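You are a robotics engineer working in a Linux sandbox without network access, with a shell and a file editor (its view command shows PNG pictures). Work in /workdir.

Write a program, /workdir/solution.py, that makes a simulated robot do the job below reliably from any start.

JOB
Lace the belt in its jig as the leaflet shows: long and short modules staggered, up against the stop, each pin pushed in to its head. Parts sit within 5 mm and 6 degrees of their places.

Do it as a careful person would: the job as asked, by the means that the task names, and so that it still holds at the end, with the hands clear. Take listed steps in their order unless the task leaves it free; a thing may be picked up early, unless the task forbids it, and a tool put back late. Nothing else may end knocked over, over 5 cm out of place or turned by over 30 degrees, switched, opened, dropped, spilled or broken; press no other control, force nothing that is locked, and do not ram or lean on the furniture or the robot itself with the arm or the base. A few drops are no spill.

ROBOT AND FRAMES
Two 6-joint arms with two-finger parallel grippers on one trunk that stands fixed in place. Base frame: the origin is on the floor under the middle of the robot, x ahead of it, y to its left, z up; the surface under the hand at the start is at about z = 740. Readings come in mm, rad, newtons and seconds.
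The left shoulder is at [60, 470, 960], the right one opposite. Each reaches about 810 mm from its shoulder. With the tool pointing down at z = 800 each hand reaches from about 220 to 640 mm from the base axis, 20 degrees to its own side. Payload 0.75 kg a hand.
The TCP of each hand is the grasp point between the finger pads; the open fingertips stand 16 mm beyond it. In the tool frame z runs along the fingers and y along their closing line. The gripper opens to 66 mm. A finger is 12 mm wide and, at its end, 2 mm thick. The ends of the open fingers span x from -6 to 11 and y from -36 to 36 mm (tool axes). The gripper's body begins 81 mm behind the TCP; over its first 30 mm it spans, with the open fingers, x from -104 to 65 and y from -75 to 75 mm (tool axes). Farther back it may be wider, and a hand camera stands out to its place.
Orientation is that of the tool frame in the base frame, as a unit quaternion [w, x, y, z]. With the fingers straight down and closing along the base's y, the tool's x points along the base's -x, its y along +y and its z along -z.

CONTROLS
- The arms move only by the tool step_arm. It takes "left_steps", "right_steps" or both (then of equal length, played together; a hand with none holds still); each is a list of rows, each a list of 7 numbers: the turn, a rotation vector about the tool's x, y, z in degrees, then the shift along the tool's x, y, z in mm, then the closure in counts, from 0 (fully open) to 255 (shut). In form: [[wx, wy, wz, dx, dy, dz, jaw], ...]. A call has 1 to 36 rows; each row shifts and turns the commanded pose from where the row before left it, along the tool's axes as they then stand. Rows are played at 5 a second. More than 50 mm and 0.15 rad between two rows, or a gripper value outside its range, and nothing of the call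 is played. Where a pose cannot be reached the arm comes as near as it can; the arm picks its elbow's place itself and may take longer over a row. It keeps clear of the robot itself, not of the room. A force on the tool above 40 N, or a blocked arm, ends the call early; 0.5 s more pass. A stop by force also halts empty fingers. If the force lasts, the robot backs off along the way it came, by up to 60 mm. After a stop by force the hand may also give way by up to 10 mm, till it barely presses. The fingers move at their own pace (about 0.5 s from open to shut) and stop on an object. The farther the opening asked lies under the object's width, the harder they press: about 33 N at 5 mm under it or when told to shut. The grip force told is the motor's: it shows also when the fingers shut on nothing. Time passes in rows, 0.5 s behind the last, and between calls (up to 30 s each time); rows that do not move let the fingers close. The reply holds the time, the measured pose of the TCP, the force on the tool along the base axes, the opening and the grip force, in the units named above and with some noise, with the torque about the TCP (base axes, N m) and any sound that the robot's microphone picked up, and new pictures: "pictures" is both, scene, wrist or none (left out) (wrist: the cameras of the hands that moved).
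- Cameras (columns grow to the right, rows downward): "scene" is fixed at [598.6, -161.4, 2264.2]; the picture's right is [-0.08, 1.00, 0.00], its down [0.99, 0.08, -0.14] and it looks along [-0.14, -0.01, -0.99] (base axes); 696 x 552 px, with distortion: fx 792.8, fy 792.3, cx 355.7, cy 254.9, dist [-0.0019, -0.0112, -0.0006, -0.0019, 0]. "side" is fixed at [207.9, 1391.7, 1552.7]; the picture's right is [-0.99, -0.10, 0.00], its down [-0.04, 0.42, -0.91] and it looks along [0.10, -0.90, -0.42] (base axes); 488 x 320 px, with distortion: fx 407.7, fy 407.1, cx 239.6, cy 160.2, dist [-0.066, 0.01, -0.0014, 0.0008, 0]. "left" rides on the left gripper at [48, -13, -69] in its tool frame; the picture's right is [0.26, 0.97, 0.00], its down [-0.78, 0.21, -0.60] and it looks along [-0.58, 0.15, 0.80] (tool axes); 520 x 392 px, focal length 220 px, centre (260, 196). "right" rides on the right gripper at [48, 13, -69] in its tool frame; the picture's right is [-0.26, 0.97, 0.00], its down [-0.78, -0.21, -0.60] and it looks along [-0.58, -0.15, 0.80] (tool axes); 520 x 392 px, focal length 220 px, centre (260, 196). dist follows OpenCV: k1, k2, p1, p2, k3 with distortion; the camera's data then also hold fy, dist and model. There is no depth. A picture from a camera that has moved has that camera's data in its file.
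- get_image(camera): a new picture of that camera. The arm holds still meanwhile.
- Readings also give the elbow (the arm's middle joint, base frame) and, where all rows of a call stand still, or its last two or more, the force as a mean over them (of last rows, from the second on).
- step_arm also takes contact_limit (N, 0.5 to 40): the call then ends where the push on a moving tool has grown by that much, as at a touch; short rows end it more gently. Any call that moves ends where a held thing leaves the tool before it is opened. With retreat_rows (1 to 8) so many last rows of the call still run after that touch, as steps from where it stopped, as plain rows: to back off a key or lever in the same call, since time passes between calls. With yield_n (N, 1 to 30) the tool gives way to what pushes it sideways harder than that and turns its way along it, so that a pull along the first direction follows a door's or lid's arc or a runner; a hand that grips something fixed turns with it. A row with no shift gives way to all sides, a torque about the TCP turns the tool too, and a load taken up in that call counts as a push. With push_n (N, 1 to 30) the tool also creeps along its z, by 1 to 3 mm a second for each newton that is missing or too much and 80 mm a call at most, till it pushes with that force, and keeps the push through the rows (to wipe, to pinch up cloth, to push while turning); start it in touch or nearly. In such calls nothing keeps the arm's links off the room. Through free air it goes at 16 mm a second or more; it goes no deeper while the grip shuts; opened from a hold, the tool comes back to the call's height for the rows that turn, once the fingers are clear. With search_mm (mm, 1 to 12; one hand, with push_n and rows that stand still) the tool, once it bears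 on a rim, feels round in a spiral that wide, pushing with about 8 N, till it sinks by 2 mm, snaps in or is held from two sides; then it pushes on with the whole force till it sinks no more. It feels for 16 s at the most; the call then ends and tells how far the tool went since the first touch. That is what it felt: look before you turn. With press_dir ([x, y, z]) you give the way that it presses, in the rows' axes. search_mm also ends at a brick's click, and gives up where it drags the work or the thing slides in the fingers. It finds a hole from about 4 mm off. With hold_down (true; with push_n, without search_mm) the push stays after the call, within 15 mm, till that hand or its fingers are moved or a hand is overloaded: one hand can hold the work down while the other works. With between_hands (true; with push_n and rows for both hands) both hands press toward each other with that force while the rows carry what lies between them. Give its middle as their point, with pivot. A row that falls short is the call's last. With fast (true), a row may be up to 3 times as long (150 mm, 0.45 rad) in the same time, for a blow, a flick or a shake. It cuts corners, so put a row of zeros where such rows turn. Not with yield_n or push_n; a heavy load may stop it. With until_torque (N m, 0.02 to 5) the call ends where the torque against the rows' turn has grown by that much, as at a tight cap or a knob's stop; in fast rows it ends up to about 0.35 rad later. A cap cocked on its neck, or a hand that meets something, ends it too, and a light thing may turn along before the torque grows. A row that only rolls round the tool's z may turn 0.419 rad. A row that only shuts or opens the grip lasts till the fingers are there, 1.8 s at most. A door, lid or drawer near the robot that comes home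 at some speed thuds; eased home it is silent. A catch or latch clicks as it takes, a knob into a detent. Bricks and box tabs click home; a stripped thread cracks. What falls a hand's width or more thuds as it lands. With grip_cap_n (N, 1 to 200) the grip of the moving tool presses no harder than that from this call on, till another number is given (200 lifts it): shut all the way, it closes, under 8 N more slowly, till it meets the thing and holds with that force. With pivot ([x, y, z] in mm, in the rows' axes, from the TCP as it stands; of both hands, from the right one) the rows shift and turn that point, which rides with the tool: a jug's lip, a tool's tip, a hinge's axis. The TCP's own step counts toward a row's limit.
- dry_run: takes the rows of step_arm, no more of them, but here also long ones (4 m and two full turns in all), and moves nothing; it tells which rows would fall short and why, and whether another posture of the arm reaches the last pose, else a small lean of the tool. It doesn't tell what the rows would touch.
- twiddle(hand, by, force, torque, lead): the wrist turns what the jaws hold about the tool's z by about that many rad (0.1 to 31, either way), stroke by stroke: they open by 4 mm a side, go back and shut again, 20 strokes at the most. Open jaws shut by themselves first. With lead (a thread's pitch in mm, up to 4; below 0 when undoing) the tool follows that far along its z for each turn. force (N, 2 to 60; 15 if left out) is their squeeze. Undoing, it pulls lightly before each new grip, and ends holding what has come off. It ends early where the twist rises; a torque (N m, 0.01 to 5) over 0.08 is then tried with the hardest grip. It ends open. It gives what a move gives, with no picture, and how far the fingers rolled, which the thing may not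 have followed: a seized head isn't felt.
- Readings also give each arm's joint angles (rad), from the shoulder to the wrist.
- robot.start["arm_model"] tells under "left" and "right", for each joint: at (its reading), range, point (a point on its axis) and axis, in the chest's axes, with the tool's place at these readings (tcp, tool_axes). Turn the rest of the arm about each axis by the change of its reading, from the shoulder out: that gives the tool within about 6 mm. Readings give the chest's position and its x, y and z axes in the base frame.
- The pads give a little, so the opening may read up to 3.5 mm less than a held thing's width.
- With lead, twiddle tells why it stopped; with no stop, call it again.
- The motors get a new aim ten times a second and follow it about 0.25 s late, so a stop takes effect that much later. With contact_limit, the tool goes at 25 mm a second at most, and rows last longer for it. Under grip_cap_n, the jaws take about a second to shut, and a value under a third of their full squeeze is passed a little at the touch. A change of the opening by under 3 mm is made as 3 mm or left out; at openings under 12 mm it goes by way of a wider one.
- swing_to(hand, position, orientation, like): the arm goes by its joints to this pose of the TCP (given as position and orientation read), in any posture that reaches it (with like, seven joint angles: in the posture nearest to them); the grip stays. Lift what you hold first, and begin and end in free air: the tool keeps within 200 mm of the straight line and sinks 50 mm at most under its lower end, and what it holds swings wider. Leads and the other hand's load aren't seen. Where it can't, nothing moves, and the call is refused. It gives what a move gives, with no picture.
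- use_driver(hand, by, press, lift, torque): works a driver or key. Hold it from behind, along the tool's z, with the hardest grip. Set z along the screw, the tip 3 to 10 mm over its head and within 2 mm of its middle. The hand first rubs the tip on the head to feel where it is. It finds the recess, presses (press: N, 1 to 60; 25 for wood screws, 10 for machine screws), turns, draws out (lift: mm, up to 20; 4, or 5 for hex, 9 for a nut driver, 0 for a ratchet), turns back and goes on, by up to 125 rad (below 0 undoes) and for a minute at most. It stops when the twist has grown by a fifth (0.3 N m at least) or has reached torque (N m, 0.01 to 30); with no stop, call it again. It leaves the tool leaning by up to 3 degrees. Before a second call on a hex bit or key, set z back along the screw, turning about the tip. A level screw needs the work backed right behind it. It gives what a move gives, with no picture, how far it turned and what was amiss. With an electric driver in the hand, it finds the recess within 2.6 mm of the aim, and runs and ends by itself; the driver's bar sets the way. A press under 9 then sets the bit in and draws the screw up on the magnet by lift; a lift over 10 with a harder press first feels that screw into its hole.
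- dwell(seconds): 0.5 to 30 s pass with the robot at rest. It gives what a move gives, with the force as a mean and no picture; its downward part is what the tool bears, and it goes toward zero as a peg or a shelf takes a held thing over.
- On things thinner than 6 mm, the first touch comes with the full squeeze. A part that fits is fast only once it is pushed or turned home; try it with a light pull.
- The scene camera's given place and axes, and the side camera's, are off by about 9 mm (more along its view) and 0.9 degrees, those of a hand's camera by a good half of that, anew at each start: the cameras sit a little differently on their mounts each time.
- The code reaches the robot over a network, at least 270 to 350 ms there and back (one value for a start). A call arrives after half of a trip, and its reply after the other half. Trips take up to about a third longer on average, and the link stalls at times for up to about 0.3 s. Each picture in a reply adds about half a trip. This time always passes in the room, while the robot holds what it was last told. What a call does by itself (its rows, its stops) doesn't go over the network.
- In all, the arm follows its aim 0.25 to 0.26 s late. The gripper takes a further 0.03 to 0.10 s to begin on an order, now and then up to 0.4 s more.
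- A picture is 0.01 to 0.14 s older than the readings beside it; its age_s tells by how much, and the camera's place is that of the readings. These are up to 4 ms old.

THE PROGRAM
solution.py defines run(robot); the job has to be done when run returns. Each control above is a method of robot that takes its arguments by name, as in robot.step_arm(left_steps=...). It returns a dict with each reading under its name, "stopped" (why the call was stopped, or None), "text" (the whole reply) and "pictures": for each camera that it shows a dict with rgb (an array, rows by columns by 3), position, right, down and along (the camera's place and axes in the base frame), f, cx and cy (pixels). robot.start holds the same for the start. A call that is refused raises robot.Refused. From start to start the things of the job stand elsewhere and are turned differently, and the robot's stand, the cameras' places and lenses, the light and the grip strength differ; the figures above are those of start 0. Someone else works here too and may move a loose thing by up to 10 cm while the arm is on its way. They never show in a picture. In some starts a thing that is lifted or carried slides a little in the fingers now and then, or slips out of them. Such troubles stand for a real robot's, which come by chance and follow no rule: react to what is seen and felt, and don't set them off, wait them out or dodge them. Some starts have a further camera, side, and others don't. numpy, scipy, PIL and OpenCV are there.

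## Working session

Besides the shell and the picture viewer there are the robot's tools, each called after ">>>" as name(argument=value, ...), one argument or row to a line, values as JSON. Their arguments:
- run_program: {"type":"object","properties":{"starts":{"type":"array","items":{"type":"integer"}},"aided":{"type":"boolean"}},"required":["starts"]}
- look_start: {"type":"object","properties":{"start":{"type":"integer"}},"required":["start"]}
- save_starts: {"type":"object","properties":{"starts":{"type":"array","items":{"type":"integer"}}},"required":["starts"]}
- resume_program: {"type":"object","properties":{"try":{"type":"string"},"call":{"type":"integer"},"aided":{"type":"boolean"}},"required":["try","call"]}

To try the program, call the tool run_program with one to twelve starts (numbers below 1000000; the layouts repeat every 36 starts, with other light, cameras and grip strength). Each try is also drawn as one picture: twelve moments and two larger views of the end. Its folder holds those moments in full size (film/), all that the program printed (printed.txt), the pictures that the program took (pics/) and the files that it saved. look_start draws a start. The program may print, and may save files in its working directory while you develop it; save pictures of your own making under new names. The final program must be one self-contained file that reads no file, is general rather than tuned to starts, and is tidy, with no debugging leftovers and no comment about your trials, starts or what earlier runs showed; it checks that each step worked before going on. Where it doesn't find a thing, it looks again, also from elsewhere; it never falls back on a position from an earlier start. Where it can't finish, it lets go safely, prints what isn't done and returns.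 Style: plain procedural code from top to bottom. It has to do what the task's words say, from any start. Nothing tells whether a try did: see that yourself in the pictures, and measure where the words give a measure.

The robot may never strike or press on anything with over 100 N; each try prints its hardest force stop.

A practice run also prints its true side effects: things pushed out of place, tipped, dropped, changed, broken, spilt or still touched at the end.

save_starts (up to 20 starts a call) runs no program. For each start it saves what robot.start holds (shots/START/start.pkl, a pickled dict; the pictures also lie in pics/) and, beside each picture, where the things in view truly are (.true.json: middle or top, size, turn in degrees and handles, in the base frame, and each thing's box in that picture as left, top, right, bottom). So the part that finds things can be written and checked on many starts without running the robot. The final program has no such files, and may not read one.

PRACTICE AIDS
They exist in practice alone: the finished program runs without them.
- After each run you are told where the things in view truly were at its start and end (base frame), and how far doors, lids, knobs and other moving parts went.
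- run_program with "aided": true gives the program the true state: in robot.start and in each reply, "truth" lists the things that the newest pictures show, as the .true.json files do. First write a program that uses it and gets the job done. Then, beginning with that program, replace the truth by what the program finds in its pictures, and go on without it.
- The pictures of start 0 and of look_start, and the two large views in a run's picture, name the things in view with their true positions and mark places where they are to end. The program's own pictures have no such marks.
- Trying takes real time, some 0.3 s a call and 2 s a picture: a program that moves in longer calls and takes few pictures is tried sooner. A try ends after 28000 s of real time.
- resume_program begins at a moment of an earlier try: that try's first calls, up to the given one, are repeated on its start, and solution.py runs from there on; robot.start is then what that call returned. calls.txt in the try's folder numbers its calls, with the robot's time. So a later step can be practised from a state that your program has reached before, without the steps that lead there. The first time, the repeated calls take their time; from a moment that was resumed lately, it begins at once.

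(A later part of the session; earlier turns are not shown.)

```bash
cd /workdir && cat src/70_handle.py
```

```text
# ---------------------------------------------------------------- picking up and setting down

def pinch(tilt, tip):
    """The tool facing along y and leaning back by tilt, with the middle of its fingers' ends at tip."""
    facing = pose(rotation=[[0, 1, 0], [1, 0, 0], [0, 0, -1]])
    return shift(*tip) @ turn("x", tilt) @ facing @ shift(-(TIP_BACK + TIP_FRONT) / 2, 0, -TIP_Z)


def heel(tilt):
    """How far the rear corners of the leaning fingers' ends lie under their middles."""
    return (TIP_FRONT - TIP_BACK) / 2 * np.sin(np.radians(tilt))


def skewed(grip, degrees):
    tip = shift(*apply(grip, (0, 0, TIP_Z)))
    return tip @ turn("z", degrees) @ inv(tip) @ grip


def knuckle_grip(kind, cell, tilt):
    """The tool, in a module's frame, with its fingers in the gaps beside one rear knuckle."""
    return pinch(tilt, (knuckle_x(kind, cell), -HINGE - 0.5, 3.0 + heel(tilt)))


def across_grip(x, tilt):
    """The tool, in a module's frame, with its fingers outside the ends of two opposite knuckles."""
    return shift(x=x) @ turn("z", -90) @ pinch(tilt, (0, 3.0 * (tilt > 15), 2.0 + heel(tilt)))


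def pin_grip(tilt, depth=5.5):
    return shift(x=PIN_REACH - PIN_HALF) @ turn("z", 90) @ pinch(tilt, (0, 0, -depth))


def opening_for(kind, grip):
    return FULL_OPENING if kind in CELLS and abs(grip[1, 1]) > 0.7 else PINCH_OPENING


def can_work_at(w, hand, tool, margin, points=np.zeros((0, 3)), opening=PINCH_OPENING):
    """Whether the hand can sink to this pose from above, clear of the table, the leaflet and the points."""
    return (all(joints_for(w, hand, shift(z=z) @ tool, margin) is not None for z in (0, 70))
            and apply(tool, [corner for box in GRIPPER for corner in product(*box.T)])[:, 2].min() > TABLE + 5
            and not near_leaflet(w, tool, 4.0) and not touches(tool, points, 4.0)
            and not any(fingers_touch(shift(z=z) @ tool, opening, points) for z in (0, 5, 10)))


def holding(w, hand):
    arm = w.arm[hand]
    return arm.held is not None and arm.opening > (6.5 if w.kind[arm.held] in CELLS else 2.0)


def check_load(w, hand):
    """Make sure by feel and by sight that the load is still there, and learn how it sits in the fingers."""
    if not holding(w, hand) or w.arm[hand].held not in look(w, hand).seen:
        raise Trouble(f"the {hand} hand has lost its load")


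def locate(w, hand, name):
    """Measure a loose thing with a hand camera, or forget it if that does not show it; returns the view."""
    view = look(w, hand, name)
    if name not in view.seen:
        del w.kind[name]
        raise Trouble(f"{name} is not where it was")
    return view


def draw_out(w, hand):
    """If the hand holds a pin whose point sticks in the belt, draw it back along itself."""
    name = w.arm[hand].held
    if w.kind[name] == "pin":
        x, y, z = apply(inv(where(w, "jig")) @ where(w, name), (-PIN_HALF, 0, 0))
        if 0 < x < BELT_WIDTH + 3 and -PITCH * len(w.laid) / 2 < y < 0 < z < THICK:
            move(w, hand, [where(w, name) @ shift(x=BELT_WIDTH + 10 - x) @ inv(w.value[name])], 6.0, touching=True)


def approach(w, hand, name, half, grip, heights):
    """Come down over a loose thing, looking at it from each height; returns its frame, turned by half."""
    planned = where(w, name) @ turn("z", half)
    loosen(w, name, amounts(1.5, 1.5, 0, 0, 0, 1.0))
    for height in heights:
        if height == heights[0]:
            travel(w, hand, shift(z=height) @ planned @ grip, TABLE + 90)
            take_command(w, hand)
        else:
            move(w, hand, [planned @ shift(z=height) @ grip], 15.0)
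        locate(w, hand, name)
        change, planned = inv(planned), where(w, name) @ turn("z", half)
        if np.abs(to_twist(change @ planned) / amounts(12, 12, 9, 8, 8, 8)).max() > 1:
            raise Trouble(f"{name} lies otherwise than expected")
    return planned


def take(w, hand, name, half, grip, heights=(70, 35, 17)):
    """Pinch a loose thing, whose frame is first turned by half (0 or 180 degrees), and lift it."""
    kind, tip, tolerance = w.kind[name], shift(z=TIP_Z), amounts(1.6, 1.3, 1.6, 1.5, 2, 1.5)
    set_opening(w, hand, opening_for(kind, grip))
    planned = approach(w, hand, name, half, grip, heights)
    settle(w, hand, tip, planned @ shift(z=heights[-1]) @ grip @ tip, tolerance, 4)
    move(w, hand, [planned @ grip], 8.0)
    if settle(w, hand, tip, planned @ grip @ tip, tolerance, 4) > 2:
        raise Trouble(f"the fingers do not get down beside {name}")
    set_opening(w, hand, 0.0)
    skew = wrap(heading(grip @ turn("z", 90)), 90)
    between_pads = from_twist(to_twist(inv(where(w, hand)) @ planned @ grip) * (1, 0, 1, 0, 1, 0))
    in_hand = between_pads @ inv(skewed(grip, -skew))
    put(w, name, in_hand, np.zeros(6), hand)
    doubt = amounts(0.8, 0.7, 0.8, 1.5, 1.0, 1.5)
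    if kind == "pin":
        wobble = 0.05 if apply(grip, (0, 0, TIP_Z))[2] < -5 else 0.4
        doubt = amounts(0.7, wobble, 0.7, wobble, 0.6, wobble)
    loosen(w, name, doubt * (1 + abs(skew) / 7), inv(in_hand) @ tip)
    w.arm[hand].held = name
    if holding(w, hand):
        draw_out(w, hand)
        move(w, hand, [shift(z=z) @ where(w, hand) for z in (12, CARRY_HEIGHT)], 12.0)
    check_load(w, hand)


def release(w, hand, level):
    """Open the fingers on a module that rests at this level, lift them off it and look at it."""
    arm = w.arm[hand]
    name, place, arm.held = arm.held, where(w, arm.held), None
    put(w, name, lying(*place[:2, 3], level, heading(place)), amounts(1.0, 1.0, 0.1, 0.1, 0.1, 1.5))
    set_opening(w, hand, min(arm.opening + 9, FULL_OPENING))
    move(w, hand, [shift(z=z) @ where(w, hand) for z in (16, 40)], 10.0)
    locate(w, hand, name)


def let_go(w, hand):
    """Set down what a hand still holds and lift the hand clear; a module is then looked for under it."""
    arm = w.arm[hand]
    if holding(w, hand):
        draw_out(w, hand)
        kind = w.kind[arm.held]
        level = ground(upper_sides(w), where(w, arm.held), half_size(kind)) + 2 + HEAD_RADIUS * (kind == "pin")
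        rise(w, hand, min(level - lowest(w, hand, arm.joints), 0.0), 10.0)
    if arm.held:
        name, place, arm.held = arm.held, where(w, arm.held), None
        level = TABLE + JIG_HEIGHT * over_plate(w, place)
        put(w, name, lying(*place[:2, 3], level, heading(place)), amounts(2, 2, 0.1, 0.1, 0.1, 2))
        if w.kind[name] == "pin":
            del w.kind[name]
    if arm.jaw == 255:
        set_opening(w, hand, min(arm.opening + 9, FULL_OPENING))
    if where(w, hand)[2, 3] < TABLE + 80:
        rise(w, hand, TABLE + 90 - where(w, hand)[2, 3])


def free_spots(w, name, next_grip):
    """Clear places on the table where the right hand can take a module with next_grip, nearest first."""
    start, others, spots = where(w, name), upper_sides(w, name), []
    room = np.add(half_size(w.kind[name]), (12, 18))
    for x, y, angle in product(range(240, 561, 20), range(-200, 221, 20), range(-180, 0, 30)):
        halves = lying(x, y, TABLE, angle), lying(x, y, TABLE, angle + 180)
        if (not over_plate(w, halves[0], 90) and ground(others, halves[0], room) == TABLE
                and any(can_work_at(w, "right", spot @ next_grip, 0.2) for spot in halves)):
            spots += halves
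    return sorted(spots, key=lambda spot: norm(spot[:3, 3] - start[:3, 3]) + abs(wrap(heading(spot) - heading(start))) / 2)


def bring_near(w, name, next_grip):
    """Move a module to where the right hand can take it; False if no hand can get at it."""
    kind, place, points, ways = w.kind[name], where(w, name), upper_sides(w), []
    grips = [(abs(tilt - 10) / 20 + abs(knuckle_x(kind, cell)) / 20 + abs(skew) / 10,
              skewed(knuckle_grip(kind, cell, tilt), skew))
             for cell, tilt, skew in product(range(0, CELLS[kind], 2), (0, 10, 20, 28, 35), (0, -10, 10, -20, 20))]
    grips += [(abs(tilt - 10) / 20 + 0.7 - x / 20 + abs(skew) / 10, skewed(across_grip(x, tilt), skew))
              for (x, skew), tilt in product(((0, 0), (0, 13), (-CELL, 0), (-CELL, -13)), (0, 10, 20, 28, 35))]
    for hand, half, (cost, grip) in product(HANDS, (0, 180), grips):
        joints = joints_for(w, hand, place @ turn("z", half) @ grip, 0.02)
        if joints is not None:
            strain = max(0.8 - joints[2], 0.5 - joints[4], abs(joints[5]) - 2.7, 0) + 4 * max(joints[1] - 1.1, 0)
            ways.append((cost + 6 * strain + 3 * near_leaflet(w, place @ turn("z", half) @ grip, 15.0), hand, half, grip))
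    spots = free_spots(w, name, next_grip)
    for _, hand, half, grip in sorted(ways, key=lambda way: way[0]):
        if can_work_at(w, hand, place @ turn("z", half) @ grip, 0.02, points, opening_for(kind, grip)):
            spot = next((spot for spot in spots if can_work_at(w, hand, spot @ turn("z", half) @ grip, 0.1)), None)
            if spot is not None:
                break
    else:
        return False
    park(w, "left" if hand == "right" else "right", 0)
    take(w, hand, name, half, grip)
    spot = spot @ turn("z", half)
    travel(w, hand, shift(z=22) @ spot @ inv(w.value[name]), where(w, hand)[2, 3])
    check_load(w, hand)
    move(w, hand, [shift(z=0.5) @ spot @ inv(w.value[name])], 8.0, touching=True)
    release(w, hand, TABLE)
    return True


def drag_near(w, name):
    """Draw a module that cannot be gripped toward an arm, with the shut fingers pressed on its top."""
    reach, others, ways = half_size(w.kind[name])[0] - 9, upper_sides(w, name), []
    for hand, tilt, aside, x in product(HANDS, (25, 32, 38), (-42, -27, -12, 12, 27, 42), (-reach, 0, reach)):
        outward = where(w, name)[:3, 3] - w.arm[hand].shoulder
        facing = np.degrees(np.arctan2(outward[1], outward[0])) + aside - 90 - heading(where(w, name))
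        grip = lying(x, 0, THICK, facing) @ pinch(tilt, (0, -5, heel(tilt)))
        lane = where(w, name) @ turn("z", facing) @ shift(y=-60)
        if can_work_at(w, hand, shift(z=-5) @ where(w, name) @ grip, 0.0, others, 0.0):
            cost = tilt / 20 + abs(aside) / 40 + abs(x) / 20 + (ground(others, lane, (35, 45)) - TABLE) / 7
            ways.append((cost, hand, facing, grip))
    if not ways:
        return False
    _, hand, facing, grip = min(ways, key=lambda way: way[0])
    park(w, "left" if hand == "right" else "right", 0)
    set_opening(w, hand, PINCH_OPENING)
    approach(w, hand, name, 0, grip, (60, 25))
    set_opening(w, hand, 0.0)
    start = where(w, name)
    way = shift(*apply(turn("z", heading(start) + facing), (0, -65, 0)))
    pressing = [shift(z=-5) @ start @ grip, way @ shift(z=-5) @ start @ grip]
    move(w, hand, [start @ grip, *pressing], 6.0, touching=True)
    put(w, name, way @ start, amounts(3, 3, 0.1, 0.1, 0.1, 3))
    rise(w, hand, 60.0)
    set_opening(w, hand, PINCH_OPENING)
    locate(w, hand, name)
    return True
```

```bash
cd /workdir && cat src/80_job.py
```

```text
# ---------------------------------------------------------------- getting the parts

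def views_of_bench(w):
    """The scene camera's view with the arms aside in two ways, then the hands' views as they pass over the bench."""
    for left, right in ((40, 90), (80, 60)):
        park(w, "left", left)
        park(w, "right", right)
        yield snapshot(w, "scene")
    for hand, lanes in (("right", (-250, -70, 90, -450, -700)), ("left", (90, 270))):
        set_opening(w, hand, PINCH_OPENING)
        for y, x in product(lanes, (330, 490)):
            azimuth = np.degrees(np.arctan2(y - w.arm[hand].shoulder[1], x))
            tool = lying(x, y, TABLE + 170, azimuth + 90) @ pinch(0, (0, 0, 0))
            if can_work_at(w, hand, tool, 0.02):
                travel(w, hand, tool, TABLE + 170)
                yield snapshot(w, hand)
        park(w, hand, 40)


def search(w, kinds):
    """Look over the bench until the jig and all loose things of these kinds are found."""
    for name in [name for kind in kinds for name in loose(w, kind)]:
        del w.kind[name]
    for view in views_of_bench(w):
        if view.camera == "scene camera":
            scene = view
        if "jig" in w.kind:
            measure(w, view, "jig", 80.0)
        elif not find_jig(w, view):
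            continue
        find_leaflet(w, scene)
        for kind in kinds:
            find_loose(w, view, kind)
        if not any(missing(w, kind) for kind in kinds):
            break
    w.unfound.update({kind: missing(w, kind) for kind in kinds})


def supply(w, kind):
    """The loose things of one kind, searched for anew if one has gone astray or none is known."""
    if missing(w, kind) > w.unfound[kind] or not loose(w, kind):
        search(w, [kind])
    return loose(w, kind)


def wake(w):
    """Learn from the fingers where the hand cameras sit, and take over the arms where they stand."""
    for hand in HANDS:
        measure(w, new_view(w, hand, w.robot.start["pictures"][hand]), hand + " fingers", 80.0)
        take_command(w, hand)


def get_bearings(w):
    """Find everything, then learn where the hand cameras sit and how far the right arm's readings are off."""
    search(w, ("long", "short", "pin"))
    if "jig" not in w.kind:
        raise Trouble("the jig was not found")
    seen = 0
    for x, y, z, angle in ((80, -150, 140, 180), (60, -170, 100, 90), (70, -130, 70, 20), (70, -190, 70, 40),
                           (90, -200, 120, 130)):
        tool = where(w, "jig") @ lying(x, y, z, angle) @ pinch(10, (0, 0, 0))
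        if seen < 3 and can_work_at(w, "right", tool, 0.05):
            travel(w, "right", tool, TABLE + 150)
            seen += "jig" in look(w, "right").seen
    if not seen:
        raise Trouble("the right hand's camera does not show the jig")
    for hand in HANDS:
        set_opening(w, hand, PINCH_OPENING)
        measure(w, snapshot(w, hand), hand + " fingers", 80.0)


def fetch_module(w, kind, grip):
    """Get a module of this kind into the right hand, first of all one that lies in the jig; returns its name."""
    names = supply(w, kind)
    names = [name for name in names if over_plate(w, where(w, name), 30)] or names
    for _ in range(4):
        names.sort(key=lambda name: norm(where(w, name)[:2, 3] - w.arm["right"].shoulder[:2]))
        points = upper_sides(w)
        for name in names:
            tools = {half: where(w, name) @ turn("z", half) @ grip for half in (0, 180)}
            halves = [half for half in tools if can_work_at(w, "right", tools[half], 0.06, points)]
            if halves:
                park(w, "left", 40)
                take(w, "right", name, max(halves, key=lambda half: joints_for(w, "right", tools[half])[4]), grip)
                return name
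        if not (any(bring_near(w, name, grip) for name in names) or any(drag_near(w, name) for name in names)):
            break
    w.unfound[kind] = -1
    raise Trouble(f"no {kind} module was found within reach")


def size_up(w, name):
    """Look at a loose pin from both sides, for its height, its slope and the end that has the head."""
    set_opening(w, "right", FULL_OPENING)
    loosen(w, name, amounts(2, 2, 1, 0, 0.5, 1.0))
    widths = np.zeros(2)
    for aside, half in product((-35, 35), (0, 180)):
        place = lying(*where(w, name)[:3, 3], heading(where(w, name)))
        tool = place @ shift(0, aside, 65) @ turn("z", half) @ pin_grip(30)
        if abs(wrap(heading(inv(where(w, "jig")) @ place) + half)) <= 90 and can_work_at(w, "right", tool, 0.02):
            travel(w, "right", tool, TABLE + 90)
            view = locate(w, "right", name)
            widths = np.maximum(widths, [end_width(w, view, name, end) for end in (-1, 1)])
    if widths[0] > max(widths[1], 8.3) or widths[0] < 4 < widths[1] < 7.7:
        put(w, name, where(w, name) @ turn("z", 180), amounts(3, 2, 2, 0, 1, 1))


def fetch_pin(w, hinge):
    """Get a pin into the right hand, first the one that lies most in the way of this hinge; returns its name."""
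    names, beside = supply(w, "pin"), inv(mouth(w, hinge) @ shift(x=150))
    for name in sorted(names, key=lambda name: norm(apply(beside @ where(w, name), (-60, 0, 0)) * (0.2, 1, 0))):
        size_up(w, name)
        points, at = upper_sides(w, name), where(w, name) @ shift(x=PIN_REACH - PIN_HALF)
        room = at[2, 3] - ground(points, at, (10, 12))
        for tilt in (30, 20, 10) if room > 9 else (20, 10, 30):
            grip = pin_grip(tilt, np.clip(room - heel(tilt), 1.0, 5.5))
            if can_work_at(w, "right", where(w, name) @ grip, 0.05, points[points[:, 2] > at[2, 3] - room + 1]):
                take(w, "right", name, 0, grip, (35, 17))
                return name
    w.unfound["pin"] = -1
    raise Trouble("no pin was found within reach")


# ---------------------------------------------------------------- laying the rows

def slot(row, side):
    """Kind and place in the jig of the left (0) or right (1) module of a row, counted from the stop."""
    kind = ("long", "short")[(row + side) % 2]
    half = CELLS[kind] * CELL / 2
    return kind, shift(BELT_WIDTH - half if side else half, -HINGE - RADIUS - PITCH * row)


def displacement(w, name, row, side):
    """A module's pose as seen from its place in the belt."""
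    return inv(where(w, "jig") @ slot(row, side)[1]) @ where(w, name)


def aim(w, row, side):
    """Where a module fits best between the rail and the modules that lie there already."""
    kind, place = slot(row, side)
    first = int(place[0, 3] / CELL - CELLS[kind] / 2)
    lows = [displacement(w, w.laid[row, 0], row, 0)[0, 3] - 1 if side else -1.2]
    highs, depths = [], [0.0] * (row == 0)
    for before in (0, 1) if row else ():
        other, other_place = slot(row - 1, before)
        for cell in range(0, CELLS[other], 2):
            tip = np.array([knuckle_x(other, cell), -HINGE - RADIUS, 0])
            x, y, _ = apply(displacement(w, w.laid[row - 1, before], row - 1, before), tip) - tip
            number = int((other_place[0, 3] + tip[0]) / CELL) - first
            if 0 <= number < CELLS[kind]:
                lows.append(x - 1)
                depths.append(y)
            if 0 < number <= CELLS[kind]:
                highs.append(x + 1)
    x = (max(lows) + min(highs)) / 2 if row else max(lows) + 1.1
    return where(w, "jig") @ place @ shift(x, np.mean(depths))


def grip_for(w, row, side):
    """A grip with which the right arm works well at this place in the belt."""
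    kind, place = slot(row, side)
    for margin, cell, tilt in product((0.08, 0.02), range(CELLS[kind] // 2, -side, -2), (10, 14, 6, 18, 2, 24, 30)):
        tools = [where(w, "jig") @ place @ shift(*at) @ knuckle_grip(kind, cell, tilt)
                 for at in ((0, 3, 0), (5, -40, 0), (6, -50, 30))]
        if all(joints_for(w, "right", tool, margin) is not None for tool in tools):
            return knuckle_grip(kind, cell, tilt)
    raise Trouble("the right arm cannot work in the jig")


def jostle(w, row):
    """Allow for the modules of a row and of the one before having been pushed a little."""
    for (other_row, _), name in w.laid.items():
        if row - 1 <= other_row <= row:
            loosen(w, name, amounts(0.6, 0.6, 0, 0, 0, 0.6))


def slide_in(w, name, row, side):
    """Slide the held module into its place, drawing back whenever its knuckles meet those of the row before."""
    front, tolerance = shift(y=HINGE + RADIUS, z=RADIUS), amounts(0.45, 1.3, 1.2, 2.0, 1.0, 0.9)
    before = -17.5 if row else -5.0

    def tool_at(x, y, z):
        return aim(w, row, side) @ shift(x, y, z) @ inv(w.value[name])

    def depth():
        return (inv(aim(w, row, side) @ front) @ where(w, name) @ front)[1, 3]

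    x, y, _ = (inv(aim(w, row, side)) @ where(w, name))[:3, 3]
    beside_rail = -slot(row, side)[1][0, 3] - 70
    if y > -30 and x < beside_rail + 40 and joints_for(w, "right", tool_at(beside_rail, -60, 30)) is not None:
        travel(w, "right", tool_at(beside_rail, -60, 30), where(w, "right")[2, 3])
    travel(w, "right", tool_at(6, -48, CARRY_HEIGHT - JIG_HEIGHT), where(w, "right")[2, 3])
    check_load(w, "right")
    move(w, "right", [tool_at(5, -32, 9), tool_at(2.5, before - 5, 3)], 10.0)
    check_load(w, "right")
    for _ in range(8):
        if row:
            settle(w, "right", w.value[name] @ front, aim(w, row, side) @ shift(0, before, 1.5) @ front, tolerance)
            move(w, "right", [tool_at(0, before + 8, 1.5)], 3.0, touching=True)
            if depth() < -12:
                jostle(w, row)
                check_load(w, "right")
        for beyond in (2.0, 3.5, 5.0) if depth() > -12.3 else ():
            move(w, "right", [tool_at(0, beyond, 1.0)], 3.0, touching=True)
            jostle(w, row)
            check_load(w, "right")
            if depth() > -0.5:
                return move(w, "right", [tool_at(0, 0.3, 0.3)], 3.0, touching=True)
            if depth() < -6:
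                break
        move(w, "right", [tool_at(0, before - 1, 1.5)], 6.0, touching=True)
    raise Trouble(f"{name} does not slide into its place")


def seating(w, row, side):
    """The twist by which a laid module lies off the place where it fits."""
    return to_twist(inv(aim(w, row, side)) @ where(w, w.laid[row, side]))


def astray(w, row, side):
    return np.abs(seating(w, row, side) / amounts(2.5, 6, 3, 3, 3, 5)).max() > 1


def gap(w, row, side):
    """How far the worse end of a laid module stands back from where it fits."""
    off = seating(w, row, side)
    return abs(off[5]) * half_size(slot(row, side)[0])[0] - off[1]


def lay_module(w, row, side):
    """See to it that a module lies at this place in the belt and that its row is pushed up."""
    if (row, side) in w.laid and astray(w, row, side):
        del w.laid[row, side]
    if (row, side) not in w.laid:
        name = fetch_module(w, slot(row, side)[0], grip_for(w, row, side))
        slide_in(w, name, row, side)
        jostle(w, row)
        release(w, "right", TABLE + JIG_HEIGHT)
        w.laid[row, side] = name
    for laid_side in range(side + 1):
        if not astray(w, row, laid_side) and gap(w, row, laid_side) > 1.2:
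            tamp(w, row, laid_side)
    if astray(w, row, side):
        raise Trouble(f"{w.laid[row, side]} did not stay in its place")


def tamp(w, row, side):
    """Push a laid module toward the stop with the open fingers in its rear gaps."""
    name, grip = w.laid[row, side], shift(z=1) @ grip_for(w, row, side)
    set_opening(w, "right", PINCH_OPENING)
    travel(w, "right", where(w, name) @ shift(0, -16, 22) @ grip, TABLE + 80)
    look(w, "right")
    behind = where(w, name) @ shift(y=-15) @ grip
    move(w, "right", [behind], 8.0)
    settle(w, "right", np.eye(4), behind, amounts(2, 1.5, 1.5, 2, 2, 2), 3)
    room = max(-seating(w, row, side)[1], 0) + max(-displacement(w, w.laid[0, side], 0, side)[1, 3], 0)
    move(w, "right", [where(w, name) @ shift(y=6.5 + room) @ grip], 4.0, touching=True)
    move(w, "right", [shift(z=z) @ behind for z in (0, 40)], 10.0, touching=True)
    jostle(w, row)
    look(w, "right")


# ---------------------------------------------------------------- the pins

def mouth(w, hinge):
    """The open end of a hinge's bore, with x pointing out of the belt."""
    first, second = (apply(inv(where(w, "jig")) @ where(w, w.laid[row, 1]),
                           (CELLS[slot(row, 1)[0]] * CELL / 2 - 0.5, y, RADIUS))
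                     for row, y in ((hinge + 1, HINGE), (hinge, -HINGE)))
    return where(w, "jig") @ shift(first[0], 0.7 * first[1] + 0.3 * second[1], RADIUS)


def thread(w, name, hinge):
    """Put the point of the held pin through the first knuckles, with its head a little high at first."""
    point, tolerance = shift(x=-PIN_HALF), amounts(1.5, 0.5, 0.6, 30, 1.0, 0.8)

    def pin_at(depth, z=0.0):
        return mouth(w, hinge) @ shift(-depth, 0, z) @ turn("y", -np.interp(depth, (10, 40), (1.4, 0.5))) @ inv(point)

    def tool_at(*at):
        return pin_at(*at) @ inv(w.value[name])

    def miss(*at):
        return to_twist(inv(pin_at(*at) @ point) @ where(w, name) @ point)

    travel(w, "right", tool_at(-14, 22), where(w, "right")[2, 3])
    check_load(w, "right")
    move(w, "right", [tool_at(-16, 3), tool_at(-9)], 8.0)
    check_load(w, "right")
    for z in (0, -1.3, 1.3, -2.6, 2.6):
        for _ in range(3):
            settle(w, "right", w.value[name] @ point, pin_at(-3.5, z) @ point, tolerance)
            check_load(w, "right")
            if np.abs(miss(-3.5, z) / tolerance).max() < 1.3:
                break
        inward = -mouth(w, hinge)[:3, 0]
        if push_along(w, [tool_at(depth, z) for depth in (7, 17)], inward, 4.5):
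            jostle(w, hinge + 1)
            look(w, "right")
            room = (inv(mouth(w, hinge)) @ where(w, "right") @ shift(z=TIP_Z))[0, 3] - 10
            if (miss(17)[0] < 4.5 and gap(w, hinge + 1, 1) < 2.5
                    and push_along(w, [tool_at(17 + room * share) for share in (0.5, 1)], inward, 5.0)):
                w.threaded.add(hinge)
                del w.kind[name]
                w.parent[name] = w.arm["right"].held = None
                return set_opening(w, "right", 14.0)
        move(w, "right", [tool_at(depth) for depth in (0, -7)], 5.0, touching=True)
        jostle(w, hinge + 1)
        loosen(w, name, amounts(1.0, 0.1, 0.5, 0, 1.0, 0.2), shift(x=PIN_REACH - PIN_HALF))
        check_load(w, "right")
        if gap(w, hinge + 1, 1) > 2.5:
            break
    raise Trouble(f"{name} does not enter its hinge")


def beside_hinge(w, hinge, out, z, tilt):
    """The tool facing the belt's open side, its fingertips out from the mouth of a hinge and z over the bore."""
    return mouth(w, hinge) @ shift(out, 0, z) @ turn("z", 90) @ pinch(tilt, (0, 0, 0))


def standing_out(w, hinge):
    """Look down on a hinge's mouth and measure how far a pin stands out of it, head included; 0 without a pin."""
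    travel(w, "right", beside_hinge(w, hinge, 2, 22, 30), TABLE + JIG_HEIGHT + RADIUS + 36)
    set_opening(w, "right", 2 * PINCH_OPENING)
    jostle(w, hinge + 1)
    view = look(w, "right")
    x, y = np.mgrid[0:130:0.2, -20:20:0.5]
    grid = np.stack([x, y, np.full_like(x, HEAD_RADIUS)], -1)
    pixels = project(view.picture, apply(inv(where(w, view.camera)) @ mouth(w, hinge), grid)).astype(np.float32)
    red, _, blue = cv2.remap(balanced(view.picture["rgb"]), pixels, None, cv2.INTER_LINEAR).transpose(2, 0, 1)
    pin = (blue - red > 0.25 * (blue + red) + 4) & (np.abs(y) < 3.6 + 0.12 * x)
    along = np.r_[0.0, x[pin.sum(1) >= 5, 0]]
    return along[np.argmax(np.r_[np.diff(along) > 3, True])]


def feed(w, hinge, out, most_lag):
    """Pinch a pin that stands far out and carry it in until the fingers are at the belt."""
    start = min(out - 30, 68)
    set_opening(w, "right", PINCH_OPENING)
    move(w, "right", [beside_hinge(w, hinge, start, z, 30) for z in (12, -5.5)], 10.0)
    settle(w, "right", shift(z=TIP_Z), beside_hinge(w, hinge, start, -5.5, 30) @ shift(z=TIP_Z), amounts(2, 0.8, 2, 2, 3, 2), 3)
    set_opening(w, "right", 0.0)
    if w.arm["right"].opening < 2:
        w.threaded.discard(hinge)
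        raise Trouble("the pin is not in its hinge")
    tools = [beside_hinge(w, hinge, x, -5.5, 30) for x in np.linspace(start, 10, int(start / 13) + 1)[1:]]
    push_along(w, tools, -mouth(w, hinge)[:3, 0], most_lag)
    drive(w, "right", [w.arm["right"].joints], touching=True)
    set_opening(w, "right", 14.0)


def push_home(w, hinge, out, most_lag, beyond):
    """Push on the head with the shut fingers until it meets the belt."""
    front = 5.1
    start = beside_hinge(w, hinge, out + front + 6, -8, 10)
    set_opening(w, "right", 0.0)
    move(w, "right", [shift(z=22) @ start, start], 12.0)
    settle(w, "right", shift(z=TIP_Z), start @ shift(z=TIP_Z), amounts(2.5, 0.8, 1.5, 2, 3, 2), 3)
    steps = np.linspace(out + 3, HEAD_THICK - beyond, int(out / 13) + 2)[1:]
    push_along(w, [beside_hinge(w, hinge, x + front, -8, 10) for x in steps], -mouth(w, hinge)[:3, 0], most_lag)
    back = shift(*7 * mouth(w, hinge)[:3, 0]) @ where(w, "right")
    move(w, "right", [back, shift(z=25) @ back], 10.0, touching=True)


def lace_pin(w, hinge):
    """See to it that a hinge has a pin and that the pin is in to its head."""
    w.laced.discard(hinge)
    out = standing_out(w, hinge) if hinge in w.threaded and (hinge + 1, 1) in w.laid else 0.0
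    if out < 2:
        for side in (0, 1) if max(w.laid)[0] == hinge + 1 else ():
            lay_module(w, hinge + 1, side)
        thread(w, fetch_pin(w, hinge), hinge)
        out = standing_out(w, hinge)
    for setbacks in range(5):
        while out > HEAD_THICK + 0.8 + 0.3 * setbacks:
            if out > 75:
                feed(w, hinge, out, 5.0 + 2 * setbacks)
            else:
                push_home(w, hinge, out, 5.0 + 2 * setbacks, 1.5 + setbacks)
            before, out = out, standing_out(w, hinge)
            if out > before - 5:
                break
        if 2 < out <= HEAD_THICK + 0.8 + 0.3 * setbacks:
            return w.laced.add(hinge)
        if out > 10:
            for side in (0, 1):
                tamp(w, max(w.laid)[0], side)
            out = standing_out(w, hinge)
    raise Trouble(f"pin {hinge + 1} is not in to its head")


# ---------------------------------------------------------------- the job

def close_up(w):
    """See to it that the first row is up against the stop."""
    for _ in range(3):
        for side in (0, 1):
            jostle(w, 0)
            travel(w, "right", shift(z=45) @ where(w, w.laid[0, side]) @ grip_for(w, 0, side), TABLE + 100)
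            if w.laid[0, side] not in look(w, "right").seen:
                raise Trouble("the first row is not seen at the stop")
            if displacement(w, w.laid[0, side], 0, side)[1, 3] < -1.0:
                tamp(w, ROWS - 1, side)
                break
        else:
            return
    raise Trouble("the belt does not stay up against the stop")


def persist(w, step, *arguments):
    """Repeat a step until it goes through; after each mishap the hands let go and rise."""
    for remaining in range(ATTEMPTS, 0, -1):
        try:
            return step(w, *arguments)
        except (Trouble, w.robot.Refused) as trouble:
            print(f"Mishap: {trouble}.")
            clear_hands(w)
            if remaining == 1:
                raise


def clear_hands(w):
    for hand, _ in product(HANDS, range(2)):
        try:
            let_go(w, hand)
        except (Trouble, w.robot.Refused) as trouble:
            print(f"Mishap: {trouble}.")


def run(robot):
    w = new_world(robot)
    steps = [("finding the parts", get_bearings)]
    for row in range(ROWS):
        steps += [(f"row {row + 1} {HANDS[side]} module", lay_module, row, side) for side in (0, 1)]
        steps += [(f"pin {row}", lace_pin, row - 1)] * (row > 0)
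    steps += [(f"check of pin {hinge + 1}", lace_pin, hinge) for hinge in range(ROWS - 1)]
    steps += [("check at the stop", close_up)]
    try:
        wake(w)
        while steps:
            persist(w, *steps[0][1:])
            del steps[0]
        for hand in HANDS:
            persist(w, park, hand, 0)
    except (Trouble, robot.Refused):
        clear_hands(w)
    print("Not done: " + ", ".join(step[0] for step in steps) if steps else "The belt is laced and up against the stop.")
```

```bash
cd /workdir && cat src/50_search.py src/90_dev.py
```

```text
# ---------------------------------------------------------------- searching

def loose(w, kind):
    return [name for name in w.kind if w.kind[name] == kind and name not in w.laid.values() and not w.parent[name]]


def missing(w, kind):
    """How many things of a kind are neither in the belt nor known to lie somewhere."""
    return (ROWS - 1 - len(w.laced) if kind == "pin" else ROWS) - list(w.kind.values()).count(kind)


def over_plate(w, place, margin=0.0):
    x, y = (inv(where(w, "jig")) @ place)[:2, 3]
    return -margin < x < JIG_WIDTH + margin and -JIG_LENGTH - margin < y < margin


def half_size(kind):
    return (PIN_HALF, HEAD_RADIUS) if kind == "pin" else (CELLS[kind] * CELL / 2, HINGE + RADIUS)


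def upper_sides(w, but=None):
    """Points all over the upper sides of the jig and of the things that lie about."""
    points = []
    for name, kind in w.kind.items():
        if name != but and not w.parent[name]:
            top = {"jig": FENCE_HEIGHT, "pin": PIN_RADIUS}.get(kind, THICK)
            boxes = [(*box, top) for box in outline(kind)[0]] + [(0, JIG_WIDTH, -JIG_LENGTH, 0, 0)] * (kind == "jig")
            grids = [np.mgrid[x0:x1:(2 + (x1 - x0) // 3) * 1j, y0:y1:(2 + abs(y1 - y0) // 3) * 1j, z:z:1j]
                     for x0, x1, y0, y1, z in boxes]
            points.append(apply(where(w, name), np.hstack([grid.reshape(3, -1) for grid in grids]).T))
    return np.vstack(points)


def ground(points, place, half):
    """Height of the highest of the points, or of the table, under a rectangle at this place."""
    under = (np.abs(apply(inv(lying(*place[:3, 3], heading(place))), points)[:, :2]) < half).all(1)
    return points[under, 2].max(initial=TABLE)


def resting(kind, place, points):
    """The pose in which a module at this place comes to rest on the table and on the points."""
    upright, (x, y) = lying(*place[:2, 3], 0, heading(place)), np.subtract(half_size(kind), (1, 4))
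    props = apply(inv(upright), points)
    props = np.vstack([props[(np.abs(props[:, :2]) < (x, y)).all(1)], list(product((-x, x), (-y, y), (TABLE,)))])
    plane = linprog((0, 0, 1), -np.c_[props[:, :2], np.ones(len(props))], -props[:, 2], bounds=(None, None)).x
    pitch, roll = np.degrees(np.arctan(plane[:2]))
    return upright @ shift(z=plane[2]) @ turn("y", -pitch) @ turn("x", roll)


def along_ray(eye, place, level):
    """A sighting of a module moved along the line of sight to another level."""
    ray = eye - place[:3, 3] - (0, 0, THICK)
    return shift(*ray * (level - place[2, 3]) / ray[2]) @ place


def ways_to_lie(w, view, name, kind, place):
    """Poses, each with its spread, that a thing may have where it was sighted; the likeliest comes first."""
    if kind == "pin":
        return [(place, amounts(60, 60, 9, 0, 4, 30)), (place, amounts(60, 60, 14, 0, 10, 30))]
    ways = [(place, amounts(60, 60, 0.05, 0.05, 0.05, 30))]
    if kind == "jig":
        return ways
    eye, points = where(w, view.camera)[:3, 3], upper_sides(w, name)
    for (x, y), level in product(((0, 0), (5, 0), (-5, 0), (0, 5), (0, -5)), TABLE + np.arange(0, 37, 6)):
        guess = resting(kind, along_ray(eye, place, level) @ shift(x, y), points)
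        if abs(guess[2, 3] - level) < 5 and all(norm((guess - way)[2] / (0.1, 0.15, 1, 5)) > 1 for way, _ in ways):
            ways.append((guess, amounts(60, 60, 3, 7, 5, 30)))
    buried = ground(points, place, np.subtract(half_size(kind), (8, 16))) > place[2, 3] + 1
    return ways[1:] + ways[:1] if buried else ways


def taken(w, kind, place, but=None):
    """Whether a sighting falls on a thing of its kind that is known already, or on the belt."""
    for name, other in w.kind.items():
        offset = np.abs((inv(where(w, name)) @ place)[:2, 3])
        if name != but and (other == kind or kind in CELLS and name in w.laid.values()):
            if (offset < ((90, 9) if kind == "pin" else (half_size(other)[0], 22))).all():
                return True
    return False


def sightings(w, view, kind, region, but=None):
    """Scores and rough poses of the things of one kind that a view shows, leaving out known ones."""
    camera, found = where(w, view.camera), []
    for height in (PIN_REST,) if kind == "pin" else (0,) if view.camera == "scene camera" else (0, 15, 30):
        for score, place in detect(view.picture, camera, kind, TABLE + height, region, view.hidden):
            if kind in CELLS:
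                on_plate = along_ray(camera[:3, 3], place, TABLE + JIG_HEIGHT)
                place = on_plate if over_plate(w, on_plate) else along_ray(camera[:3, 3], place, TABLE)
            if not taken(w, kind, place, but):
                found.append((score, place))
    return sorted(found, key=lambda sighting: -sighting[0])


def anchor(w, view, name, kind, place, afresh=True):
    """Take a rough pose as a measurement, then fit the edges for each way in which the thing may lie there."""
    start = best = GOOD_FIT, w.value, w.cov, w.kind
    doubt = 2.0 if view.camera == "scene camera" else 4.0
    information = np.diag([doubt ** -2, doubt ** -2, 0, 0, 0, np.radians(2.5) ** -2])
    for guess, spread in ways_to_lie(w, view, name, kind, place):
        sighting = SimpleNamespace(place=inv(where(w, view.camera)) @ guess, information=information, pull=np.zeros(6))
        w.value, w.cov, w.kind = dict(w.value), w.cov.copy(), {**w.kind, name: kind}
        if afresh or guess is not place:
            put(w, name, guess, spread)
        update(w, view.camera, name, sighting, np.zeros((6, 6)))
        if measure(w, view, name, 40.0) and view.quality[name] >= best[0]:
            best = view.quality[name], w.value, w.cov, w.kind
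        _, w.value, w.cov, w.kind = start
        if best[0] >= SURE_FIT:
            break
    view.quality[name], w.value, w.cov, w.kind = best
    return best is not start


def end_width(w, view, name, end):
    """How wide the picture shows a pin at its point (end = -1) or at its head (end = 1)."""
    grid = [[(end * (PIN_HALF - x), y, 0) for y in np.arange(-8, 8.1, 0.25)] for x in np.arange(-4, 12, 0.5)]
    pixels = project(view.picture, apply(relative(w, view.camera, name)[0], grid)).astype(np.float32)
    blue = cv2.remap(view.channels[CHANNELS.index("pin")], pixels, None, cv2.INTER_LINEAR)
    return (blue > max(0.45 * blue.max(), 30)).sum(1).max() * 0.25


def spot(w, view, name):
    """Find a thing that a hand camera does not show where it was expected."""
    kind, guess, jac = w.kind[name], where(w, name), relative(w, view.camera, name)[1]
    x, y = guess[:2, 3]
    ranked = []
    for score, place in sightings(w, view, kind, (x - 210, x + 210, y - 210, y + 210), name):
        place = place @ turn("z", 180 * (abs(wrap(heading(place) - heading(guess))) > 90))
        ranked.append((norm(place[:2, 3] - (x, y)) + abs(wrap(heading(place) - heading(guess))) - 150 * score, place))
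    camera_known = np.trace((jac @ w.cov @ jac.T)[:2, :2]) < 12 ** 2
    return any(anchor(w, view, name, kind, place, camera_known) for _, place in sorted(ranked, key=lambda r: r[0])[:3])


def find_jig(w, view):
    found = detect(view.picture, where(w, view.camera), "jig", TABLE + JIG_HEIGHT, BENCH, view.hidden)
    return any(score > 0.65 and anchor(w, view, "jig", "jig", place) for score, place in found[:1])


def find_loose(w, view, kind):
    """Enter the loose things of one kind that a view shows and that are not known yet."""
    x, y = where(w, view.camera)[:2, 3]
    region = BENCH if view.camera == "scene camera" else (x - 250, x + 250, y - 250, y + 250)
    for score, place in sightings(w, view, kind, region):
        if score > 0.7 and missing(w, kind) > 0 and not taken(w, kind, place):
            name = next(name for name in (f"{kind} {number}" for number in range(1, 9)) if name not in w.kind)
            anchor(w, view, name, kind, place @ turn("z", 180 * (kind == "pin" and place[1, 0] > 0)))


def find_leaflet(w, view):
    """Points, in the jig's frame, on the leaflet, which stands beyond the stop and leans away from the robot."""
    corner = where(w, "jig")[:3, 3]
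    xs, ys = corner[0] + np.arange(15, 240, 3.0), corner[1] + np.arange(-600, 450, 3.0)
    plane = np.stack([*np.meshgrid(xs, ys, indexing="ij"), np.full((len(xs), len(ys)), TABLE)], -1)
    pixels = project(view.picture, apply(inv(where(w, view.camera)), plane)).astype(np.float32)
    paper = (cv2.remap(view.channels[CHANNELS.index("module")], pixels, None, cv2.INTER_LINEAR) > 62).astype(np.uint8)
    paper = cv2.morphologyEx(paper, cv2.MORPH_CLOSE, np.ones((2, 2), np.uint8))
    shapes = cv2.findContours(paper, cv2.RETR_EXTERNAL, cv2.CHAIN_APPROX_SIMPLE)[0]
    if not shapes:
        return
    paper = cv2.drawContours(np.zeros_like(paper), [max(shapes, key=cv2.contourArea)], -1, 1, -1)
    paper = cv2.morphologyEx(paper, cv2.MORPH_OPEN, cv2.getStructuringElement(cv2.MORPH_ELLIPSE, (13, 13)))
    columns = np.flatnonzero(paper.any(0))
    if len(columns) < 40:
        return
    front = np.c_[xs[paper.argmax(0)[columns]], ys[columns]]
    inner = front[len(front) // 4:-len(front) // 4]
    line = np.polyfit(inner[:, 1], inner[:, 0], 1)
    foot = front[np.abs(front[:, 0] - np.polyval(line, front[:, 1])) < 8, 1]
    lean = np.array([0.55, -0.55 * line[0], 1.0])
    points = [np.array([np.polyval(line, y), y, TABLE]) + height * lean
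              for y in np.linspace(foot[0] - 8, foot[-1] + 8, 36) for height in range(0, 271, 10)]
    w.leaflet = apply(inv(where(w, "jig")), points)


def look(w, hand, sought=None):
    """Take a picture with a hand camera and measure all that it shows; search for the sought thing."""
    view, held = snapshot(w, hand), w.arm[hand].held
    if held:
        slides = [amounts(*slide) for slide in SLIDES["pin" if w.kind[held] == "pin" else "module"]]
        follow(w, view, held, 20.0, slides, inv(w.value[held]) @ shift(z=TIP_Z - 4))
    saved = dict(w.value), w.cov.copy()
    if sought and not (measure(w, view, sought, 16.0) and view.quality[sought] >= SURE_FIT):
        w.value, w.cov = saved
        view.seen.discard(sought)
        measure_around(w, view, sought)
        if not spot(w, view, sought):
            measure(w, view, sought, 16.0)
    measure_around(w, view, sought)
    return view




# ================================================================ development only
import pickle, time, sys, os, traceback
np.set_printoptions(precision=1, suppress=True, linewidth=220, sign=" ")
DEV = SimpleNamespace(calls=0, pics=0, reply=None, cpu=time.process_time(), stop=None, resume=None, views=[], moves=[], w=None, verbose=1, most=1400, shown=16, test=None, drops={})
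_print, _log = print, open("log.txt", "w")


def print(*a, **k):
    k["flush"] = True
    _print(*a, **k, file=_log)


class Spy:
    def __init__(self, robot):
        self.robot, self.start, self.Refused = robot, robot.start, robot.Refused

    def __getattr__(self, name):
        def call(**kw):
            DEV.calls += 1
            if DEV.calls > DEV.most:
                raise Halt
            reply = getattr(self.robot, name)(**kw)
            DEV.reply = reply
            text = reply.get("text", "")
            if reply.get("stopped"):
                print(f"  !! call {DEV.calls} {name} stopped: {reply['stopped']}")
            for line in text.splitlines():
                if "sound" in line.lower() or "heard" in line.lower() or "short" in line.lower().split(":")[0]:
                    print(f"  !! call {DEV.calls}: {line[:200]}")
            return reply
        return call


def _deg(m):
    t = to_twist(m)
    return np.r_[t[:3], np.degrees(t[3:])]


def _wrap(name, before=None, after=None):
    f = globals()[name]

    def g(*a, **k):
        if before:
            before(*a, **k)
        r = f(*a, **k)
        if after:
            after(r, *a, **k)
        return r
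    globals()[name] = g


def _after_look(view, w, hand, sought=None):
    DEV.pics += 1
    held = w.arm[hand].held
    jig = inv(where(w, "jig"))
    text = ""
    if held:
        m = jig @ where(w, held)
        if w.kind[held] == "pin":
            m = m @ shift(x=-PIN_HALF)
        text = f"{held} in jig {_deg(m)} hand {_deg(w.value[held])[:3]}"
    elif sought in w.kind:
        text = f"{sought} at {where(w, sought)[:3, 3]} {heading(where(w, sought)):.1f} slope {np.degrees(np.arcsin(where(w, sought)[2, 0])):.1f}"
    q = " ".join(f"{n.replace('ong ', '').replace('hort ', '').replace('in ', '')}{'=' if n in view.seen else '!'}{int(v * 100)}" for n, v in view.quality.items())
    print(f"  look {DEV.pics} c{DEV.calls} {hand[0]} {sys._getframe(2).f_code.co_name}/{sys._getframe(3).f_code.co_name} {text} o={w.arm[hand].opening} | {q}")
    marks = []
    for n in view.quality:
        if n in w.kind:
            M = relative(w, view.camera, n)[0]
            marks.append((n, n in view.seen, project(view.picture, apply(M, visible_edges(w, view, n, M)[:, :3])).astype(np.float32)))
    state = {k: v for k, v in vars(w).items() if k != "robot"}
    state["cov"] = w.cov.astype(np.float32)
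    pickle.dump(dict(n=DEV.pics, hand=hand, picture={**view.picture, "rgb": cv2.imencode(".jpg", view.picture["rgb"], [1, 97])[1]}, marks=marks,
                     value=dict(w.value), kind=dict(w.kind), parent=dict(w.parent), joints=w.arm[hand].joints, truth=DEV.reply.get("truth")), open("views.pkl", "ab"))


def _before_drive(w, hand, goals, *a, **k):
    DEV.from_ = w.arm[hand].joints, np.c_[w.arm[hand].drift, np.sqrt(w.arm[hand].drift_variance)]


def _after_drive(r, w, hand, goals, speed=30.0, touching=False):
    arm = w.arm[hand]
    DEV.moves.append((DEV.calls, hand, DEV.from_[0], goals, arm.joints, DEV.from_[1], touching, speed, DEV.reply.get(hand + "_force")))
    if DEV.verbose > 1:
        print(f"    drive c{DEV.calls} way {(goals[-1] - (goals[-2] if len(goals) > 1 else DEV.from_[0])) * 1e3} miss {(arm.joints - goals[-1]) * 1e3} F {DEV.reply.get(hand + '_force')}")


class Halt(Exception):
    pass


def _checkpoint(label):
    def f(w, *a):
        print(f"== {label} {a} call {DEV.calls} t={DEV.reply['time_s'] if DEV.reply and 'time_s' in DEV.reply else 0} cpu={time.process_time() - DEV.cpu:.0f}", flush=True)
        pickle.dump(({k: v for k, v in vars(w).items() if k != "robot"}, DEV.calls, DEV.pics), open(f"state_{DEV.calls}.pkl", "wb"))
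        if DEV.stop == (label, *a):
            raise Halt
    return f


def _belt(r, w, *a):
    print("   belt", " ".join(f"{k[0]}{'LR'[k[1]]}{_deg(displacement(w, n, *k))[[0, 1, 5]]}" for k, n in w.laid.items()))


def _note(text):
    print(text)
    DEV.notes.append(f"c{DEV.calls} {text.strip()}")


def _grip_text(grip):
    return f"tip {apply(grip, (0, 0, TIP_Z))} tilt {np.degrees(np.arccos(-grip[2, 2])):.0f} close {heading(grip @ turn('z', 90)):.0f}"


DEV.notes, DEV.outs = [], {}
_wrap("look", after=_after_look)
_wrap("drive", _before_drive, _after_drive)
_wrap("lay_module", _checkpoint("lay"), _belt)
_wrap("lace_pin", _checkpoint("pin"), _belt)
_wrap("close_up", _checkpoint("close"), _belt)
_wrap("search", after=lambda r, w, kinds: (_note if any(missing(w, k) for k in kinds) else print)(f"  search {kinds} missing {[missing(w, k) for k in kinds]} " + str({n: where(w, n)[:2, 3].round().tolist() for k in kinds for n in loose(w, k)})))
_wrap("take", lambda w, hand, name, half, grip, *a: print(f"  take {hand} {name} {where(w, name)[:3, 3]} {heading(where(w, name)):.0f} half {half} {_grip_text(grip)}"))
_wrap("clear_hands", lambda w: DEV.notes.append(f"c{DEV.calls} MISHAP {sys.exc_info()[1]}"))
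_wrap("drag_near", lambda w, n: _note(f"  drag {n} {where(w, n)[:3, 3]}"), lambda r, w, n: _note(f"  dragged {r} {where(w, n)[:3, 3]} {heading(where(w, n)):.0f}"))
_wrap("spot", after=lambda r, w, v, n: print("  spot", n, r, n in w.kind and _deg(where(w, n))))
_wrap("end_width", after=lambda r, w, v, n, e: print(f"  width {n} {e} {r}"))
_wrap("tamp", lambda w, *a: _note(f"  tamp {a} {_deg(from_twist(seating(w, *a)))}"))
_wrap("standing_out", after=lambda r, w, h: (print(f"  out {h} {r:.1f}"), DEV.outs.setdefault(h, []).append(round(float(r), 1))))
_wrap("push_along", after=lambda r, w, t, way, lag: r or _note(f"  LAG {(t[-1] - where(w, 'right'))[:3, 3] @ way:.1f} to go"))
_wrap("settle", lambda *a: setattr(DEV, "c0", DEV.calls), lambda r, *a: DEV.verbose > 1 and print(f"    settle {DEV.calls - DEV.c0} calls worst {r:.2f}"))
_run, _new_world, _wake, _bearings, _lay, _lace = run, new_world, wake, get_bearings, lay_module, lace_pin


def new_world(robot):
    if DEV.resume:
        state, DEV.calls, DEV.pics = pickle.load(open(DEV.resume, "rb"))
        DEV.w = SimpleNamespace(robot=robot, **{"unfound": {"long": 0, "short": 0, "pin": 0}, **state})
    else:
        DEV.w = _new_world(robot)
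    return DEV.w


def wake(w):
    if not DEV.resume:
        _wake(w)


def get_bearings(w):
    if not DEV.resume:
        _bearings(w)
    if DEV.test:
        test, DEV.test = DEV.test, None
        test(w)


_slide = slide_in


def slide_in(w, name, row, side):
    at = DEV.drops.pop((row, side), None)
    if at:
        place = where(w, "jig") @ shift(at[0], at[1])
        if len(at) > 2:
            other = min(loose(w, at[2]), key=lambda n: norm(where(w, n)[:2, 3] - w.arm["right"].shoulder[:2]))
            place = shift(at[0], at[1]) @ where(w, other)
        travel(w, "right", lying(*place[:2, 3], TABLE + CARRY_HEIGHT, heading(where(w, "jig")) + 8) @ inv(w.value[name]), where(w, "right")[2, 3])
        set_opening(w, "right", 20.0)
        set_opening(w, "right", 0.0)
        truth = w.robot.get_image(camera="scene").get("truth") or []
        _note(f"  DROP {name} {at} " + str([(t["centre"], t["yaw"], t["tilt"]) for t in truth if "module" in t["name"] and norm(np.subtract(t["centre"][:2], place[:2, 3])) < 60]))
        raise Trouble("test drop")
    _slide(w, name, row, side)


def test_drag(w):
    names = sorted(loose(w, "long") + loose(w, "short"), key=lambda n: -min(norm(where(w, n)[:2, 3] - w.arm[h].shoulder[:2]) for h in HANDS))
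    for n in names[:3]:
        try:
            drag_near(w, n)
        except Trouble as t:
            _note(f"trouble {t}")
            clear_hands(w)
    raise Halt


def lay_module(w, row, side):
    if (row, side) not in w.laid or sys._getframe(1).f_code.co_name != "persist" or row == max(w.laid)[0] and row - 1 not in w.threaded:
        _lay(w, row, side)


def lace_pin(w, hinge):
    if hinge not in w.laced or len(w.laced) == 4:
        _lace(w, hinge)


def run(robot):
    t0 = time.time()
    try:
        _run(Spy(robot))
    except Halt:
        pass
    except Exception:
        _print("CRASH", traceback.format_exc()[-600:])
    pickle.dump(DEV.moves, open("moves.pkl", "wb"))
    w = DEV.w
    _print("NOTES", *[n[:110] for n in DEV.notes[:DEV.shown]], len(DEV.notes), sep="\n  ")
    _print("OUTS", DEV.outs)
    _print(f"END calls {DEV.calls} pics {DEV.pics} real {time.time() - t0:.0f}s cpu {time.process_time() - DEV.cpu:.0f}s laid {len(w.laid)} laced {len(w.laced)} zero", w.value["right zero"] * 1e3, w.value["left zero"] * 1e3)


#OPTIONS
```

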